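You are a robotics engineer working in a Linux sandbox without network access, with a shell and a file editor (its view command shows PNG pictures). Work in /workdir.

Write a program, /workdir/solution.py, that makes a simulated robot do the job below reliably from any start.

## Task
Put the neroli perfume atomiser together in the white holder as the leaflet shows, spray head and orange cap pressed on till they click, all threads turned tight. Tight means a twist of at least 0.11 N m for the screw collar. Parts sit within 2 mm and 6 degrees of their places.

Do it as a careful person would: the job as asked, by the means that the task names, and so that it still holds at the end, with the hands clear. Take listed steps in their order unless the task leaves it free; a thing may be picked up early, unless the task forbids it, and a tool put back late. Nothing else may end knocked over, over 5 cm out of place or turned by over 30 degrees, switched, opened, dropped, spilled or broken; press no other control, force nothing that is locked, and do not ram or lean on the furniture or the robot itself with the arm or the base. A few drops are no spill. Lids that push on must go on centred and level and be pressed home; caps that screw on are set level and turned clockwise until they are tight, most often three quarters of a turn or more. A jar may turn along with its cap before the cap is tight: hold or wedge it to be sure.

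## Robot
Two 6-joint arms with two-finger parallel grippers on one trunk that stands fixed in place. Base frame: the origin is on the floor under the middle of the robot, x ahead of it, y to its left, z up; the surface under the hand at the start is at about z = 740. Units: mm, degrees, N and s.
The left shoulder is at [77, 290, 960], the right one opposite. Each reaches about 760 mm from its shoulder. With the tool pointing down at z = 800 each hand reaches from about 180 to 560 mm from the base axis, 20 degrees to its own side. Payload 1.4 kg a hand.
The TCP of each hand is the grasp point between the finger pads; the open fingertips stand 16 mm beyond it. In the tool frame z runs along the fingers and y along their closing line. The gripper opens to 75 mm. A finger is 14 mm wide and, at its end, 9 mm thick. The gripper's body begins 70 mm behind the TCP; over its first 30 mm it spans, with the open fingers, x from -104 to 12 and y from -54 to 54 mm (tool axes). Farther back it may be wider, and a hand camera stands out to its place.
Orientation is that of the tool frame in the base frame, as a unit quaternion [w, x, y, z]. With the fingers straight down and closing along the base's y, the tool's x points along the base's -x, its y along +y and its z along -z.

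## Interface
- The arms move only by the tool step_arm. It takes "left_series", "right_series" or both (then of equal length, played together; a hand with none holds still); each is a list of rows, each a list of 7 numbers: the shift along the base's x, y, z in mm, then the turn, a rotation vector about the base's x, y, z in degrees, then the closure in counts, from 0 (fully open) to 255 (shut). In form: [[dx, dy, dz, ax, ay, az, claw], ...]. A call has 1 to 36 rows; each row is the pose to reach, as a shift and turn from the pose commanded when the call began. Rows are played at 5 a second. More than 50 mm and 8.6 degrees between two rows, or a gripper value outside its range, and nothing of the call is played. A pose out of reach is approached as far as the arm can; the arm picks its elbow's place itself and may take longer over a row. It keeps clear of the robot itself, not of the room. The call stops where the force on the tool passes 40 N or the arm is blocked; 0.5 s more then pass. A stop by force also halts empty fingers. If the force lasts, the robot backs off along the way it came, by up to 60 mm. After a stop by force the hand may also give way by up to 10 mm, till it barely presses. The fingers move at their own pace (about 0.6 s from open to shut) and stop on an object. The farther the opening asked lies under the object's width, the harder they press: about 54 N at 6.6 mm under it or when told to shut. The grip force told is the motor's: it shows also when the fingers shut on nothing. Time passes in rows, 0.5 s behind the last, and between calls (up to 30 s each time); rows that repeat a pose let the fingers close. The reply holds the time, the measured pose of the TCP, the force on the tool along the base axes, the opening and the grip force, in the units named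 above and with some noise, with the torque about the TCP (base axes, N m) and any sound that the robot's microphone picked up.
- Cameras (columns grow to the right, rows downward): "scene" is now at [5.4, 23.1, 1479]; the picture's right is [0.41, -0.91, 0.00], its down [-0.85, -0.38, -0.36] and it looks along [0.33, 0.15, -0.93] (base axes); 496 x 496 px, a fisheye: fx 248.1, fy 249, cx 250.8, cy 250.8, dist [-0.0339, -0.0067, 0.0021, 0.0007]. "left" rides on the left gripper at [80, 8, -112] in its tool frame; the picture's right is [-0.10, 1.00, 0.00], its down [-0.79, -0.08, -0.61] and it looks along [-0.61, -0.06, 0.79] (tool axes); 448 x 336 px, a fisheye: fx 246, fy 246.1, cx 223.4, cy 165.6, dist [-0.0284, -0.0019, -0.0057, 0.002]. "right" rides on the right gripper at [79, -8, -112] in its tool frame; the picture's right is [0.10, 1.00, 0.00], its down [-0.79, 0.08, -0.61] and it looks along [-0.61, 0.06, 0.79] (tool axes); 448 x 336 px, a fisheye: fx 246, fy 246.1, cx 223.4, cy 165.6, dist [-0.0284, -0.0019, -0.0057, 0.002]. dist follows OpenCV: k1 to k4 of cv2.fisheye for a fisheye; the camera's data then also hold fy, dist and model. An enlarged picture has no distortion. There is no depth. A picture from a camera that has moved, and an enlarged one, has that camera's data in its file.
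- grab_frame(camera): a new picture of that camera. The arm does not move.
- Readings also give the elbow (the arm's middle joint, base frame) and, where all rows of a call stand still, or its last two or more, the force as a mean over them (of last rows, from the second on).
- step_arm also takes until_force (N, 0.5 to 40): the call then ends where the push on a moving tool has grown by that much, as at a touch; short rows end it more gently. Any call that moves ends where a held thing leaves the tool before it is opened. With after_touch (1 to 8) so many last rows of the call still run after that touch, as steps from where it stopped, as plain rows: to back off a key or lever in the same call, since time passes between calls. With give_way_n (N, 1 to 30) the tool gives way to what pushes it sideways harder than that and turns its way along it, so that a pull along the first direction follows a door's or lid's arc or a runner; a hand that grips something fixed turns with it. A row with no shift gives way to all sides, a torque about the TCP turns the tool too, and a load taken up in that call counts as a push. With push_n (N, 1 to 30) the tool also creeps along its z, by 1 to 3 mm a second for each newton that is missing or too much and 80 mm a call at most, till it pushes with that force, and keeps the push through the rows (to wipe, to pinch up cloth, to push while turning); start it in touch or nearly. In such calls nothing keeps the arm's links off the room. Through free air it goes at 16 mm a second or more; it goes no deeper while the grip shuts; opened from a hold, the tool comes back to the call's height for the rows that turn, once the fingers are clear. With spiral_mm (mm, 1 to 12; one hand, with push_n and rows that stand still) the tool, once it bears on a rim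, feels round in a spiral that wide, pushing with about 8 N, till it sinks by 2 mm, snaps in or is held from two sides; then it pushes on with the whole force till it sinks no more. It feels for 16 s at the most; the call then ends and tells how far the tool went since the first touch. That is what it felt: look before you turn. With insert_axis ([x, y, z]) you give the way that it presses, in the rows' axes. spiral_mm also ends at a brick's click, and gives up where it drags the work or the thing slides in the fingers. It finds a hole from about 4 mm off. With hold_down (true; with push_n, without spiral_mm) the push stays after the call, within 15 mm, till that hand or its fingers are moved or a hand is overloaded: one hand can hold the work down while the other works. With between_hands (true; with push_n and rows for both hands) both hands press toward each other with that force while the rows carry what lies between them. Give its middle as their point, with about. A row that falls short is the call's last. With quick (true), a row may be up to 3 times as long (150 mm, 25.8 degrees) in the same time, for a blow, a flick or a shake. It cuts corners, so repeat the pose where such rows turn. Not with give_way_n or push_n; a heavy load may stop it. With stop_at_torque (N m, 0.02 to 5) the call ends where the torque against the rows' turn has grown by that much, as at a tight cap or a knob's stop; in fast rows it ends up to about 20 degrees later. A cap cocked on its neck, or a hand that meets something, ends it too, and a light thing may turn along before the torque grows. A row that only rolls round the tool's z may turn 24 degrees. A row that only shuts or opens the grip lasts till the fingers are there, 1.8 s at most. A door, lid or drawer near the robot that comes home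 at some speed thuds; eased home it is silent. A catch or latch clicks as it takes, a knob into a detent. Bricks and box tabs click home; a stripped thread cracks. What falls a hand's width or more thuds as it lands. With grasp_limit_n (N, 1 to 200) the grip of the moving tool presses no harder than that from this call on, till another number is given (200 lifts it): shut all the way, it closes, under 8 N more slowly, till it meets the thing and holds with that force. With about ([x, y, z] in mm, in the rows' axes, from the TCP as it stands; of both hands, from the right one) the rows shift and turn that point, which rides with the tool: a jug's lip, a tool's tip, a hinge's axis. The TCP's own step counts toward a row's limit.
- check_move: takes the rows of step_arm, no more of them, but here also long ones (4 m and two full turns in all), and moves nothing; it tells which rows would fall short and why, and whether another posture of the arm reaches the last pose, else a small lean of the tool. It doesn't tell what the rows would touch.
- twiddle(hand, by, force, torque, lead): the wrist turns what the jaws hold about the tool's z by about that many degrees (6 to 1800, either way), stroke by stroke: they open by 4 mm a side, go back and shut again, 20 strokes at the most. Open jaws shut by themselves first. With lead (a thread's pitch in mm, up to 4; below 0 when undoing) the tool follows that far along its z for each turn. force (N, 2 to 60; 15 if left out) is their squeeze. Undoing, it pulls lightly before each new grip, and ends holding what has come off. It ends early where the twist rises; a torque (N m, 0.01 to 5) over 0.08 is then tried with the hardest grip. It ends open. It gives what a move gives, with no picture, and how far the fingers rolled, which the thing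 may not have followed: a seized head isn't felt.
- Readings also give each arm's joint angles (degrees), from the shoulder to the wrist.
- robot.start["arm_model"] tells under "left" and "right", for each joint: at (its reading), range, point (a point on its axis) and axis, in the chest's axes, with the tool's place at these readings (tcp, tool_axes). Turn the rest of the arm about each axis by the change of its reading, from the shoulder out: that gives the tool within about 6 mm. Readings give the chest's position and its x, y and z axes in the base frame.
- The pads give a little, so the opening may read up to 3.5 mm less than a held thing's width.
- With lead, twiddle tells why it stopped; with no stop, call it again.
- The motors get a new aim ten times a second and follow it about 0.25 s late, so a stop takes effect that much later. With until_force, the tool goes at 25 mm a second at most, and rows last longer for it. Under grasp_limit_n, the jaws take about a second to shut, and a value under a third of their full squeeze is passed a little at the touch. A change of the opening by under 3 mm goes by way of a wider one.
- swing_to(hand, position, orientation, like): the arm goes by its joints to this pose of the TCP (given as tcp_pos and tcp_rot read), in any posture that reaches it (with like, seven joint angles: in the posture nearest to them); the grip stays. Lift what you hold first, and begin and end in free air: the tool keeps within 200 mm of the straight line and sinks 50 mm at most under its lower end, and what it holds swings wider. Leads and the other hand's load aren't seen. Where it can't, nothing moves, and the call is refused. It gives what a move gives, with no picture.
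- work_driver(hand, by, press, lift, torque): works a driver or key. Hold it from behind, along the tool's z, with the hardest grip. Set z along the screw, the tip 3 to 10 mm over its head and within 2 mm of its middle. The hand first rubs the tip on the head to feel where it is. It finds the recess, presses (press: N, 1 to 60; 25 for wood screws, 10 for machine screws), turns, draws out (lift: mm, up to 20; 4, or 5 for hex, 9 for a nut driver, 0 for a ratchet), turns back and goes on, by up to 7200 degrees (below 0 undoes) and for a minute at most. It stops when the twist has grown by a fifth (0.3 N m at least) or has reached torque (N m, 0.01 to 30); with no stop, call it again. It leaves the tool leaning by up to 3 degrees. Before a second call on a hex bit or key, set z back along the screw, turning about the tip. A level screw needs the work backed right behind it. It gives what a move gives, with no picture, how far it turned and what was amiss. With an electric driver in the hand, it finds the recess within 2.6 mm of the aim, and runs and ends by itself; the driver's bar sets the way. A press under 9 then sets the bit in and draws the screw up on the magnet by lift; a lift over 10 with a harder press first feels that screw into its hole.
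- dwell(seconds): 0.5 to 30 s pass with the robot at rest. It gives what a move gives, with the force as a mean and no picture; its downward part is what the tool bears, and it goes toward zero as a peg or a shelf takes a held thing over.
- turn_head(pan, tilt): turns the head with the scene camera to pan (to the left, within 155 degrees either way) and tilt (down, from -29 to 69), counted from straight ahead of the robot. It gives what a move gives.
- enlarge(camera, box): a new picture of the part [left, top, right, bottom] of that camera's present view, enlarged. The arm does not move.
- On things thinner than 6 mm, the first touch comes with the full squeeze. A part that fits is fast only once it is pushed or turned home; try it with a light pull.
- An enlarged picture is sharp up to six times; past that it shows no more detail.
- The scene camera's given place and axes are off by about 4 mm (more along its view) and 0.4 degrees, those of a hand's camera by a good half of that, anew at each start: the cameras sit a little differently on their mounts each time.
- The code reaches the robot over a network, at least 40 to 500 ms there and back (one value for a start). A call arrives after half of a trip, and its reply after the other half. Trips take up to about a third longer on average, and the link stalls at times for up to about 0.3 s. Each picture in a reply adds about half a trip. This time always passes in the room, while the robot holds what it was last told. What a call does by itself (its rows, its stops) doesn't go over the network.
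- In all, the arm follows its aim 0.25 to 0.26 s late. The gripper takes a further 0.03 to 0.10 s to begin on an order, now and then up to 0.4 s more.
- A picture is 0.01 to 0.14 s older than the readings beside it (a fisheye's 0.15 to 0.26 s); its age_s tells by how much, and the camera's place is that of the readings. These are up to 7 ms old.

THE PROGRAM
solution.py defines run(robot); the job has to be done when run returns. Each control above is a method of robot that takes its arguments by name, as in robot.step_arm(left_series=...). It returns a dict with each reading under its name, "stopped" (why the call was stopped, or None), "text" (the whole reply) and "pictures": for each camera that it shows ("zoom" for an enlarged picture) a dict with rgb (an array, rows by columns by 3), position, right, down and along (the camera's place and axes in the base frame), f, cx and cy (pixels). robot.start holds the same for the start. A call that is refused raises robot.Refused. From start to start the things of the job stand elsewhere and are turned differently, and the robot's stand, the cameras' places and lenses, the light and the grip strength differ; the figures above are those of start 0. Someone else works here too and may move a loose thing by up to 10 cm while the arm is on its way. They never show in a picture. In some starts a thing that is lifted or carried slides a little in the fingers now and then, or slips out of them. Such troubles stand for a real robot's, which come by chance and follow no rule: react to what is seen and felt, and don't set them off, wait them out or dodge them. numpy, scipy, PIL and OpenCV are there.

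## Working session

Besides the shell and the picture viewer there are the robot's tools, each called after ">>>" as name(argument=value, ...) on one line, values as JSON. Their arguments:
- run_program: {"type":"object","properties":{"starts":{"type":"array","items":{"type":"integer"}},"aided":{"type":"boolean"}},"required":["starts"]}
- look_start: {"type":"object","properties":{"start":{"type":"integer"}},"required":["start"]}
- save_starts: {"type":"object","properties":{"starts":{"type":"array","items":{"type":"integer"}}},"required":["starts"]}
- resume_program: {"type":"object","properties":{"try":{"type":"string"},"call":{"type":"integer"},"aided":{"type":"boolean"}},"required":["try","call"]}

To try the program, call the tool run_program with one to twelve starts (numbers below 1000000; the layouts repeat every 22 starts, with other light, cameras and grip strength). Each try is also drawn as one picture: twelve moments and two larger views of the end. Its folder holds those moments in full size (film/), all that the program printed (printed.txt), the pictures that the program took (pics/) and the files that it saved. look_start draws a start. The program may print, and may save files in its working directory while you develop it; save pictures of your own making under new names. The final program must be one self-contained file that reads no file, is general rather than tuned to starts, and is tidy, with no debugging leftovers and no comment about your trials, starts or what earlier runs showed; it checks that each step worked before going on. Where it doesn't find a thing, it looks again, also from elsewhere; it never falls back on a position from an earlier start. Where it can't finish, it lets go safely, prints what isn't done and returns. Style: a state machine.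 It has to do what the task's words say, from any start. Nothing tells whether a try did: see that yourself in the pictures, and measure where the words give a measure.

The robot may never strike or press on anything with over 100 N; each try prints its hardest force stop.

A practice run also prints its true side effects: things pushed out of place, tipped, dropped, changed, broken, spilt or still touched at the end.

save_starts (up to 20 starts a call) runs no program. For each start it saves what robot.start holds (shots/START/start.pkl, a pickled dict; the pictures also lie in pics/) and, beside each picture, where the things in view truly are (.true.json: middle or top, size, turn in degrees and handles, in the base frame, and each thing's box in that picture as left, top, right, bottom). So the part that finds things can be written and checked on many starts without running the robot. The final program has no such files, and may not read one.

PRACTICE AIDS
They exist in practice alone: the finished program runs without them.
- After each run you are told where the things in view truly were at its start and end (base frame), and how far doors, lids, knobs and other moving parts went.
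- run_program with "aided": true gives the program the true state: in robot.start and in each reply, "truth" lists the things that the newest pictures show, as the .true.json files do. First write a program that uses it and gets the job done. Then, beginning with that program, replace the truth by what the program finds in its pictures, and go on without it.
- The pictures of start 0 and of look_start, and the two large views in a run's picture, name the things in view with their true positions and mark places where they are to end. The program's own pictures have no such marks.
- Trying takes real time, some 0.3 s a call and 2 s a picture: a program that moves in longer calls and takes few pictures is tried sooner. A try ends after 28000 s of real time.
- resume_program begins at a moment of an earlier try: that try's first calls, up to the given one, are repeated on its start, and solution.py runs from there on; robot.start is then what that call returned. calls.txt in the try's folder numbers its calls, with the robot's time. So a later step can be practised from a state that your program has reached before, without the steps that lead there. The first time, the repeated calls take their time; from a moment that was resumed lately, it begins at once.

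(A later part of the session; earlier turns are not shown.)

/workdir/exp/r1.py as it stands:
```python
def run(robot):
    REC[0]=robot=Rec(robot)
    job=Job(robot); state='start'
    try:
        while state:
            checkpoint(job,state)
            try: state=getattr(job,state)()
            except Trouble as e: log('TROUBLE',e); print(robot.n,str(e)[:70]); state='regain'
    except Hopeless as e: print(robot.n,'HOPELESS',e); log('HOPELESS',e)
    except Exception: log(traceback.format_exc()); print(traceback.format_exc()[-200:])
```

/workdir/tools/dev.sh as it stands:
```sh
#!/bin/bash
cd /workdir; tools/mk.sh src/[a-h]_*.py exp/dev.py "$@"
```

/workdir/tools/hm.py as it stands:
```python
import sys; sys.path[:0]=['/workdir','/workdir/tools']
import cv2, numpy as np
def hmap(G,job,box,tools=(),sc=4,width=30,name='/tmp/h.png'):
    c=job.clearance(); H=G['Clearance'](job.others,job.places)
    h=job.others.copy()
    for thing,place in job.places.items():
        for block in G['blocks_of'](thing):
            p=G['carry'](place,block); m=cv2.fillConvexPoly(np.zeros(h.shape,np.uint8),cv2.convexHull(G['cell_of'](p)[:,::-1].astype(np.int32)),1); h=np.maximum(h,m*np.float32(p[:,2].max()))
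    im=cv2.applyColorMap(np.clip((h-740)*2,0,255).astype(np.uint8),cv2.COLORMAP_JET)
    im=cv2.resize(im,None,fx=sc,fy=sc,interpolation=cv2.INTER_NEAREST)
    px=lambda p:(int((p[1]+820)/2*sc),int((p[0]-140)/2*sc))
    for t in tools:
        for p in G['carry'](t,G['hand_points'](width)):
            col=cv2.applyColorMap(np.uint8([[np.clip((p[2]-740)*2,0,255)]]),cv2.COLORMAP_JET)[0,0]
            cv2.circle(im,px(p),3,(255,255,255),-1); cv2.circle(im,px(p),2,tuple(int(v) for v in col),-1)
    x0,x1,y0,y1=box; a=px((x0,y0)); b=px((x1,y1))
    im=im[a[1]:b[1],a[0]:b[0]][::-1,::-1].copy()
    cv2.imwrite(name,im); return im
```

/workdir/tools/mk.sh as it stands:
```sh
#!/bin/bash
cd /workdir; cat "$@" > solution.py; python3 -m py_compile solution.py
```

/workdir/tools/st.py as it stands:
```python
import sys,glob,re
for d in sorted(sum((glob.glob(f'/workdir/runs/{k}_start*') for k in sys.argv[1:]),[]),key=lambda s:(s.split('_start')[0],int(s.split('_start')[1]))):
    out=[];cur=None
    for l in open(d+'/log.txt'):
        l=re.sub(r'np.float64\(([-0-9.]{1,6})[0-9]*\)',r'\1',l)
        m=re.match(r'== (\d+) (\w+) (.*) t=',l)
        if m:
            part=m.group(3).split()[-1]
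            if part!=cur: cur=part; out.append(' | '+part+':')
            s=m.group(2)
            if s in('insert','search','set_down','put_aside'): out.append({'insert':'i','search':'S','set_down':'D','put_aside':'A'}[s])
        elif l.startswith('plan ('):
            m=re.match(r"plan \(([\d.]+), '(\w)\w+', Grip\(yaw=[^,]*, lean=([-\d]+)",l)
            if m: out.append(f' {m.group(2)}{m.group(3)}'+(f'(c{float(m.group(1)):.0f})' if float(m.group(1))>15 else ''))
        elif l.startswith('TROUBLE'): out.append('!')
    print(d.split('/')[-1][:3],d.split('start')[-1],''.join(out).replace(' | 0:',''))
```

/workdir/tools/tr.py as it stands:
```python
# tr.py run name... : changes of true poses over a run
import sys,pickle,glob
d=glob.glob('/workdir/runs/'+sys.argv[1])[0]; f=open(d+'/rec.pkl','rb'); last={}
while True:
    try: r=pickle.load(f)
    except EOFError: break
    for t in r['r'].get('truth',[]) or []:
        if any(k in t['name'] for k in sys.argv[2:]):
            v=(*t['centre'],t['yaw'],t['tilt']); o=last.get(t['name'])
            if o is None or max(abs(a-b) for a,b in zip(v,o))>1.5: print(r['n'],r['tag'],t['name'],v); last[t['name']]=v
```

View /tmp/a.png

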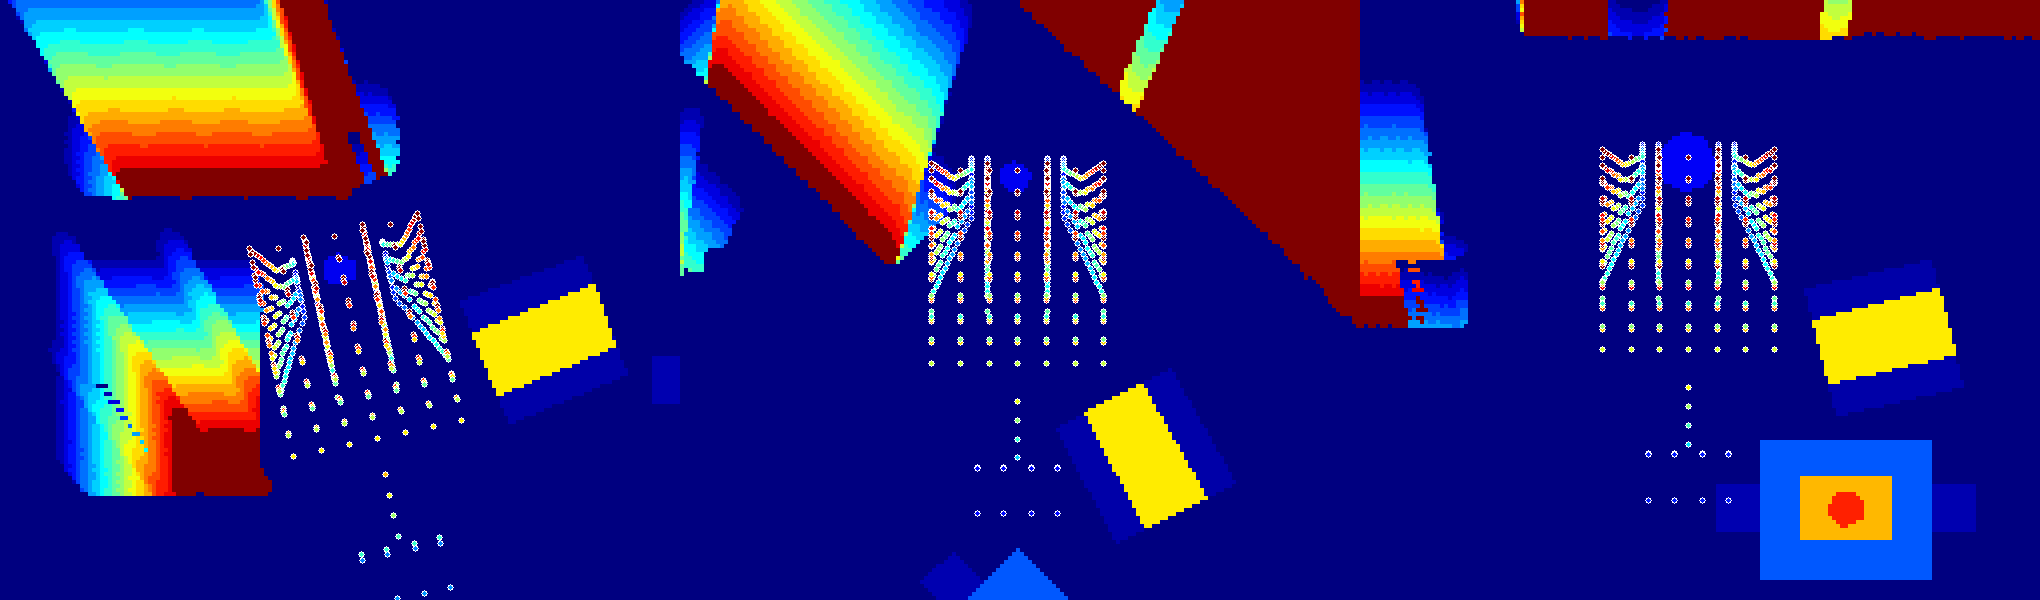

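```bash
cd /workdir; tools/dev.sh exp/r1.py && tools/py -c "import solution; print('ok')"
```

```text
ok
```

>>> run_program(starts=[2,17,19,14,25,26,27,28,34,22], aided=true)

```text
start 2: the program ran to its end; ended at 765 s after 463 calls; force stops 0; side effects: none; picture: runs/017_start2/film.png
truly, at the start (base frame, mm): neroli flask middle [508.0, -250.0, 780.0], turned 170.0 degrees; screw collar middle [691.0, -45.0, 748.0], turned -154.0 degrees; spray head middle [429.0, -113.0, 747.0], turned 67.0 degrees; perfume overcap middle [393.0, -193.0, 761.0], turned -158.0 degrees; red lipstick refill middle [486.0, 146.0, 779.0], turned -90.0 degrees; orange lipstick refill middle [486.0, 194.0, 779.0], turned -90.0 degrees; pink lipstick refill middle [534.0, 146.0, 779.0], turned -90.0 degrees; refill holder middle [510.0, 170.0, 754.0], turned -90.0 degrees; purple lipstick refill middle [534.0, 194.0, 779.0], turned -90.0 degrees; cream header sign middle [630.0, 140.0, 795.0], turned -90.0 degrees; pump holder middle [604.0, -110.0, 781.0], turned -77.0 degrees; slotted sign holder middle [630.0, 140.0, 749.0], turned -90.0 degrees
truly, at the end (base frame, mm): neroli flask middle [520.0, -125.0, 788.0], turned 89.0 degrees; screw collar middle [520.0, -125.0, 826.0], turned -134.0 degrees; spray head middle [521.0, -125.0, 849.0], turned 67.0 degrees; perfume overcap middle [520.0, -125.0, 842.0], turned -145.0 degrees; black tester stand middle [520.0, 490.0, 753.0], turned -90.0 degrees; orange lipstick refill middle [486.0, 194.0, 779.0], turned -90.0 degrees; red lipstick refill middle [486.0, 146.0, 779.0], turned -90.0 degrees

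start 17: the program ran to its end; ended at 792 s after 462 calls; force stops 0; side effects: none; picture: runs/017_start17/film.png
truly, at the start (base frame, mm): neroli flask middle [484.0, -99.0, 780.0], turned -37.0 degrees; spray pump middle [541.0, 171.0, 797.0], turned -69.0 degrees; screw collar middle [472.0, 58.0, 748.0], turned 37.0 degrees; spray head middle [574.0, 242.0, 747.0], turned 109.0 degrees; perfume overcap middle [590.0, -52.0, 761.0], turned -128.0 degrees; orange lipstick refill middle [486.0, 344.0, 779.0], turned -90.0 degrees; red lipstick refill middle [486.0, 296.0, 779.0], turned -90.0 degrees; purple lipstick refill middle [534.0, 344.0, 779.0], turned -90.0 degrees; refill holder middle [510.0, 320.0, 754.0], turned -90.0 degrees; black tester stand middle [520.0, 640.0, 753.0], turned -90.0 degrees; pink lipstick refill middle [534.0, 296.0, 779.0], turned -90.0 degrees
truly, at the end (base frame, mm): neroli flask middle [520.0, 24.0, 788.0], turned -90.0 degrees; screw collar middle [520.0, 24.0, 826.0], turned 23.0 degrees; perfume overcap middle [520.0, 24.0, 842.0], turned -117.0 degrees; refill holder middle [510.0, 320.0, 754.0], turned -90.0 degrees; purple lipstick refill middle [534.0, 344.0, 779.0], turned -90.0 degrees

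start 19: the program ran to its end; ended at 951 s after 545 calls; force stops 0; side effects: none; picture: runs/017_start19/film.png
truly, at the start (base frame, mm): neroli flask middle [401.0, -182.0, 780.0], turned 12.0 degrees; screw collar middle [389.0, -512.0, 748.0], turned 1.0 degrees; perfume overcap middle [400.0, -422.0, 761.0], turned -59.0 degrees; pump holder middle [592.0, -372.0, 781.0], turned -152.0 degrees; red lipstick refill middle [659.0, -99.0, 779.0], turned -135.0 degrees
truly, at the end (base frame, mm): neroli flask middle [491.0, -315.0, 788.0], turned -136.0 degrees; screw collar middle [491.0, -315.0, 826.0], turned 77.0 degrees; perfume overcap middle [491.0, -315.0, 842.0], turned -35.0 degrees; supply carton middle [269.0, -813.0, 785.0], turned -131.0 degrees
219 the collar isn't where it was seen

start 14: the program ran to its end; ended at 650 s after 377 calls; force stops 0; side effects: none; picture: runs/017_start14/film.png
truly, at the start (base frame, mm): neroli flask middle [471.0, -157.0, 780.0], turned 43.0 degrees; spray pump middle [527.0, -194.0, 797.0], turned -131.0 degrees; screw collar middle [404.0, -412.0, 748.0], turned 46.0 degrees; spray head middle [496.0, -317.0, 747.0], turned 75.0 degrees; perfume overcap middle [551.0, -290.0, 761.0], turned 103.0 degrees; pump holder middle [527.0, -194.0, 781.0], turned -131.0 degrees; leaflet middle [667.0, -452.0, 873.0], turned -134.0 degrees
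truly, at the end (base frame, mm): neroli flask middle [456.0, -279.0, 788.0], turned 44.0 degrees; spray pump middle [455.0, -279.0, 804.0], turned -137.0 degrees; screw collar middle [456.0, -279.0, 826.0], turned 72.0 degrees; perfume overcap middle [456.0, -279.0, 842.0], turned 79.0 degrees; supply carton middle [233.0, -778.0, 785.0], turned -131.0 degrees
286 the spray head isn't seen in the fingers

start 25: the program ran to its end; ended at 631 s after 416 calls; force stops 0; side effects: none; picture: runs/017_start25/film.png
truly, at the start (base frame, mm): neroli flask middle [424.0, -215.0, 780.0], turned -147.0 degrees; spray pump middle [537.0, -181.0, 797.0], turned -96.0 degrees; screw collar middle [286.0, -346.0, 748.0], turned -56.0 degrees; spray head middle [573.0, -306.0, 747.0], turned -136.0 degrees; perfume overcap middle [516.0, -464.0, 761.0], turned 152.0 degrees; pump holder middle [537.0, -181.0, 781.0], turned -96.0 degrees; red lipstick refill middle [588.0, -99.0, 779.0], turned -135.0 degrees; orange lipstick refill middle [622.0, -65.0, 779.0], turned -135.0 degrees; pink lipstick refill middle [622.0, -133.0, 779.0], turned -135.0 degrees; refill holder middle [622.0, -99.0, 754.0], turned -135.0 degrees; purple lipstick refill middle [656.0, -99.0, 779.0], turned -135.0 degrees
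truly, at the end (base frame, mm): neroli flask middle [421.0, -315.0, 788.0], turned -136.0 degrees; screw collar middle [421.0, -315.0, 826.0], turned 7.0 degrees; perfume overcap middle [421.0, -315.0, 842.0], turned 116.0 degrees; supply carton middle [198.0, -813.0, 785.0], turned -131.0 degrees

start 26: the program ran to its end; ended at 725 s after 405 calls; force stops 0; side effects: none; picture: runs/017_start26/film.png
truly, at the start (base frame, mm): neroli flask middle [347.0, 127.0, 780.0], turned 113.0 degrees; spray pump middle [468.0, 112.0, 797.0], turned -112.0 degrees; screw collar middle [509.0, -144.0, 748.0], turned 84.0 degrees; perfume overcap middle [529.0, -45.0, 761.0], turned -160.0 degrees; red lipstick refill middle [436.0, 246.0, 779.0], turned -90.0 degrees; pump holder middle [468.0, 112.0, 781.0], turned -112.0 degrees; orange lipstick refill middle [436.0, 294.0, 779.0], turned -90.0 degrees; pink lipstick refill middle [484.0, 246.0, 779.0], turned -90.0 degrees; refill holder middle [460.0, 270.0, 754.0], turned -90.0 degrees; purple lipstick refill middle [484.0, 294.0, 779.0], turned -90.0 degrees; cream header sign middle [580.0, 240.0, 795.0], turned -90.0 degrees; slotted sign holder middle [580.0, 240.0, 749.0], turned -90.0 degrees
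truly, at the end (base frame, mm): neroli flask middle [469.0, -25.0, 788.0], turned 90.0 degrees; spray pump middle [469.0, -26.0, 804.0], turned -122.0 degrees; screw collar middle [469.0, -25.0, 826.0], turned 96.0 degrees; perfume overcap middle [469.0, -25.0, 842.0], turned -159.0 degrees; orange lipstick refill middle [436.0, 294.0, 779.0], turned -90.0 degrees; red lipstick refill middle [436.0, 246.0, 779.0], turned -90.0 degrees; purple lipstick refill middle [484.0, 294.0, 779.0], turned -90.0 degrees; refill holder middle [460.0, 270.0, 754.0], turned -90.0 degrees; pink lipstick refill middle [484.0, 246.0, 779.0], turned -90.0 degrees; black tester stand middle [470.0, 590.0, 753.0], turned -90.0 degrees; cream header sign middle [580.0, 240.0, 795.0], turned -90.0 degrees; pump holder middle [468.0, 112.0, 781.0], turned -112.0 degrees
333 the orange cap isn't where it was seen

start 27: the program ran to its end; ended at 622 s after 399 calls; force stops 0; side effects: none; picture: runs/017_start27/film.png
truly, at the start (base frame, mm): neroli flask middle [452.0, -321.0, 780.0], turned 135.0 degrees; screw collar middle [324.0, -201.0, 748.0], turned -146.0 degrees; spray head middle [497.0, -406.0, 747.0], turned -167.0 degrees; perfume overcap middle [422.0, -438.0, 761.0], turned 30.0 degrees; supply carton middle [163.0, -778.0, 785.0], turned -131.0 degrees; red lipstick refill middle [553.0, -64.0, 779.0], turned -135.0 degrees; orange lipstick refill middle [587.0, -30.0, 779.0], turned -135.0 degrees; pink lipstick refill middle [587.0, -98.0, 779.0], turned -135.0 degrees; refill holder middle [587.0, -64.0, 754.0], turned -135.0 degrees; purple lipstick refill middle [621.0, -64.0, 779.0], turned -135.0 degrees; supply carton middle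 [354.0, -856.0, 795.0], turned -141.0 degrees; pump holder middle [559.0, -286.0, 781.0], turned -159.0 degrees; cream header sign middle [651.0, -170.0, 795.0], turned -135.0 degrees
truly, at the end (base frame, mm): neroli flask middle [385.0, -279.0, 788.0], turned 45.0 degrees; screw collar middle [385.0, -279.0, 826.0], turned -132.0 degrees; spray head middle [385.0, -279.0, 849.0], turned 158.0 degrees; perfume overcap middle [385.0, -279.0, 842.0], turned 54.0 degrees; supply carton middle [163.0, -778.0, 785.0], turned -131.0 degrees
170 the collar isn't where it was seen

start 28: the program ran to its end; ended at 654 s after 438 calls; force stops 0; side effects: none; picture: runs/017_start28/film.png
truly, at the start (base frame, mm): neroli flask middle [454.0, -268.0, 780.0], turned -126.0 degrees; spray pump middle [572.0, -272.0, 797.0], turned -146.0 degrees; screw collar middle [417.0, -222.0, 748.0], turned -5.0 degrees; spray head middle [319.0, -222.0, 747.0], turned 121.0 degrees; perfume overcap middle [306.0, -455.0, 761.0], turned 60.0 degrees; pump holder middle [572.0, -272.0, 781.0], turned -146.0 degrees; red lipstick refill middle [624.0, -134.0, 779.0], turned -135.0 degrees; orange lipstick refill middle [658.0, -100.0, 779.0], turned -135.0 degrees; pink lipstick refill middle [658.0, -168.0, 779.0], turned -135.0 degrees; refill holder middle [658.0, -134.0, 754.0], turned -135.0 degrees
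truly, at the end (base frame, mm): neroli flask middle [456.0, -350.0, 788.0], turned -136.0 degrees; screw collar middle [456.0, -350.0, 826.0], turned -29.0 degrees; spray head middle [456.0, -350.0, 849.0], turned 62.0 degrees; perfume overcap middle [456.0, -350.0, 842.0], turned 108.0 degrees

start 34: the program ran to its end; ended at 28 s after 20 calls; force stops 0; side effects: none; picture: runs/017_start34/film.png
truly, at the start (base frame, mm): neroli flask middle [613.0, -7.0, 780.0], turned 94.0 degrees; spray pump middle [556.0, 160.0, 797.0], turned -93.0 degrees; screw collar middle [454.0, -183.0, 748.0], turned 135.0 degrees; spray head middle [540.0, 39.0, 747.0], turned -53.0 degrees; perfume overcap middle [547.0, 91.0, 761.0], turned -71.0 degrees; orange lipstick refill middle [436.0, 344.0, 779.0], turned -90.0 degrees; red lipstick refill middle [436.0, 296.0, 779.0], turned -90.0 degrees; purple lipstick refill middle [484.0, 344.0, 779.0], turned -90.0 degrees; refill holder middle [460.0, 320.0, 754.0], turned -90.0 degrees; pink lipstick refill middle [484.0, 296.0, 779.0], turned -90.0 degrees; black tester stand middle [470.0, 640.0, 753.0], turned -90.0 degrees; cream header sign middle [580.0, 290.0, 795.0], turned -90.0 degrees; pump holder middle [556.0, 160.0, 781.0], turned -93.0 degrees; slotted sign holder middle [580.0, 290.0, 749.0], turned -90.0 degrees
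truly, at the end (base frame, mm): neroli flask middle [613.0, -7.0, 780.0], turned 94.0 degrees; spray pump middle [556.0, 160.0, 797.0], turned -93.0 degrees; screw collar middle [454.0, -183.0, 748.0], turned 135.0 degrees; spray head middle [540.0, 39.0, 747.0], turned -53.0 degrees; perfume overcap middle [547.0, 91.0, 761.0], turned -71.0 degrees; orange lipstick refill middle [436.0, 344.0, 779.0], turned -90.0 degrees; red lipstick refill middle [436.0, 296.0, 779.0], turned -90.0 degrees; refill holder middle [460.0, 320.0, 754.0], turned -90.0 degrees; pink lipstick refill middle [484.0, 296.0, 779.0], turned -90.0 degrees; black tester stand middle [470.0, 640.0, 753.0], turned -90.0 degrees; cream header sign middle [580.0, 290.0, 795.0], turned -90.0 degrees
20 HOPELESS 2 tries to find the holder for the flask failed

start 22: the program ran to its end; ended at 731 s after 453 calls; force stops 0; side effects: none; picture: runs/017_start22/film.png
truly, at the start (base frame, mm): neroli flask middle [563.0, 60.0, 780.0], turned 51.0 degrees; spray pump middle [434.0, 204.0, 797.0], turned -115.0 degrees; screw collar middle [414.0, 69.0, 748.0], turned -117.0 degrees; spray head middle [453.0, -268.0, 747.0], turned -108.0 degrees; perfume overcap middle [522.0, -202.0, 761.0], turned -14.0 degrees; orange lipstick refill middle [436.0, 344.0, 779.0], turned -90.0 degrees; red lipstick refill middle [436.0, 296.0, 779.0], turned -90.0 degrees; purple lipstick refill middle [484.0, 344.0, 779.0], turned -90.0 degrees; refill holder middle [460.0, 320.0, 754.0], turned -90.0 degrees; pink lipstick refill middle [484.0, 296.0, 779.0], turned -90.0 degrees; black tester stand middle [470.0, 640.0, 753.0], turned -90.0 degrees; pump holder middle [434.0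, 204.0, 781.0], turned -115.0 degrees; cream header sign middle [580.0, 290.0, 795.0], turned -90.0 degrees; slotted sign holder middle [580.0, 290.0, 749.0], turned -90.0 degrees
truly, at the end (base frame, mm): neroli flask middle [470.0, 24.0, 788.0], turned 90.0 degrees; spray pump middle [470.0, 24.0, 804.0], turned -152.0 degrees; screw collar middle [470.0, 24.0, 826.0], turned -129.0 degrees; spray head middle [470.0, 24.0, 849.0], turned -71.0 degrees; perfume overcap middle [470.0, 24.0, 842.0], turned 11.0 degrees; orange lipstick refill middle [436.0, 344.0, 779.0], turned -90.0 degrees; purple lipstick refill middle [484.0, 344.0, 779.0], turned -90.0 degrees; refill holder middle [460.0, 320.0, 754.0], turned -90.0 degrees; pump holder middle [434.0, 204.0, 781.0], turned -115.0 degrees; black tester stand middle [470.0, 640.0, 753.0], turned -90.0 degrees; cream header sign middle [580.0, 290.0, 795.0], turned -90.0 degrees
```

```bash
cd /workdir; wc -l src/*.py; ls; ls tools exp
```

```text
  111 src/a_geom.py
  258 src/b_vision.py
   86 src/c_arm.py
  125 src/d_parts.py
  259 src/e_survey.py
  318 src/f_hand.py
  273 src/g_plan.py
  482 src/h_job.py
 1912 total
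__pycache__
exp
pics
runs
shots
solution.py
src
start0
tools
exp:
base.py
dev.py
e1.py
e2.py
e3.py
e4.py
r1.py
r2.py

tools:
cal.py
cal2.py
dev.sh
ed.py
fing.py
fits.py
hm.py
lagdata.py
ld.py
lg.sh
mk.sh
off.py
py
sheet.py
src_015
src_016
st.py
tr.py
viz.py
```

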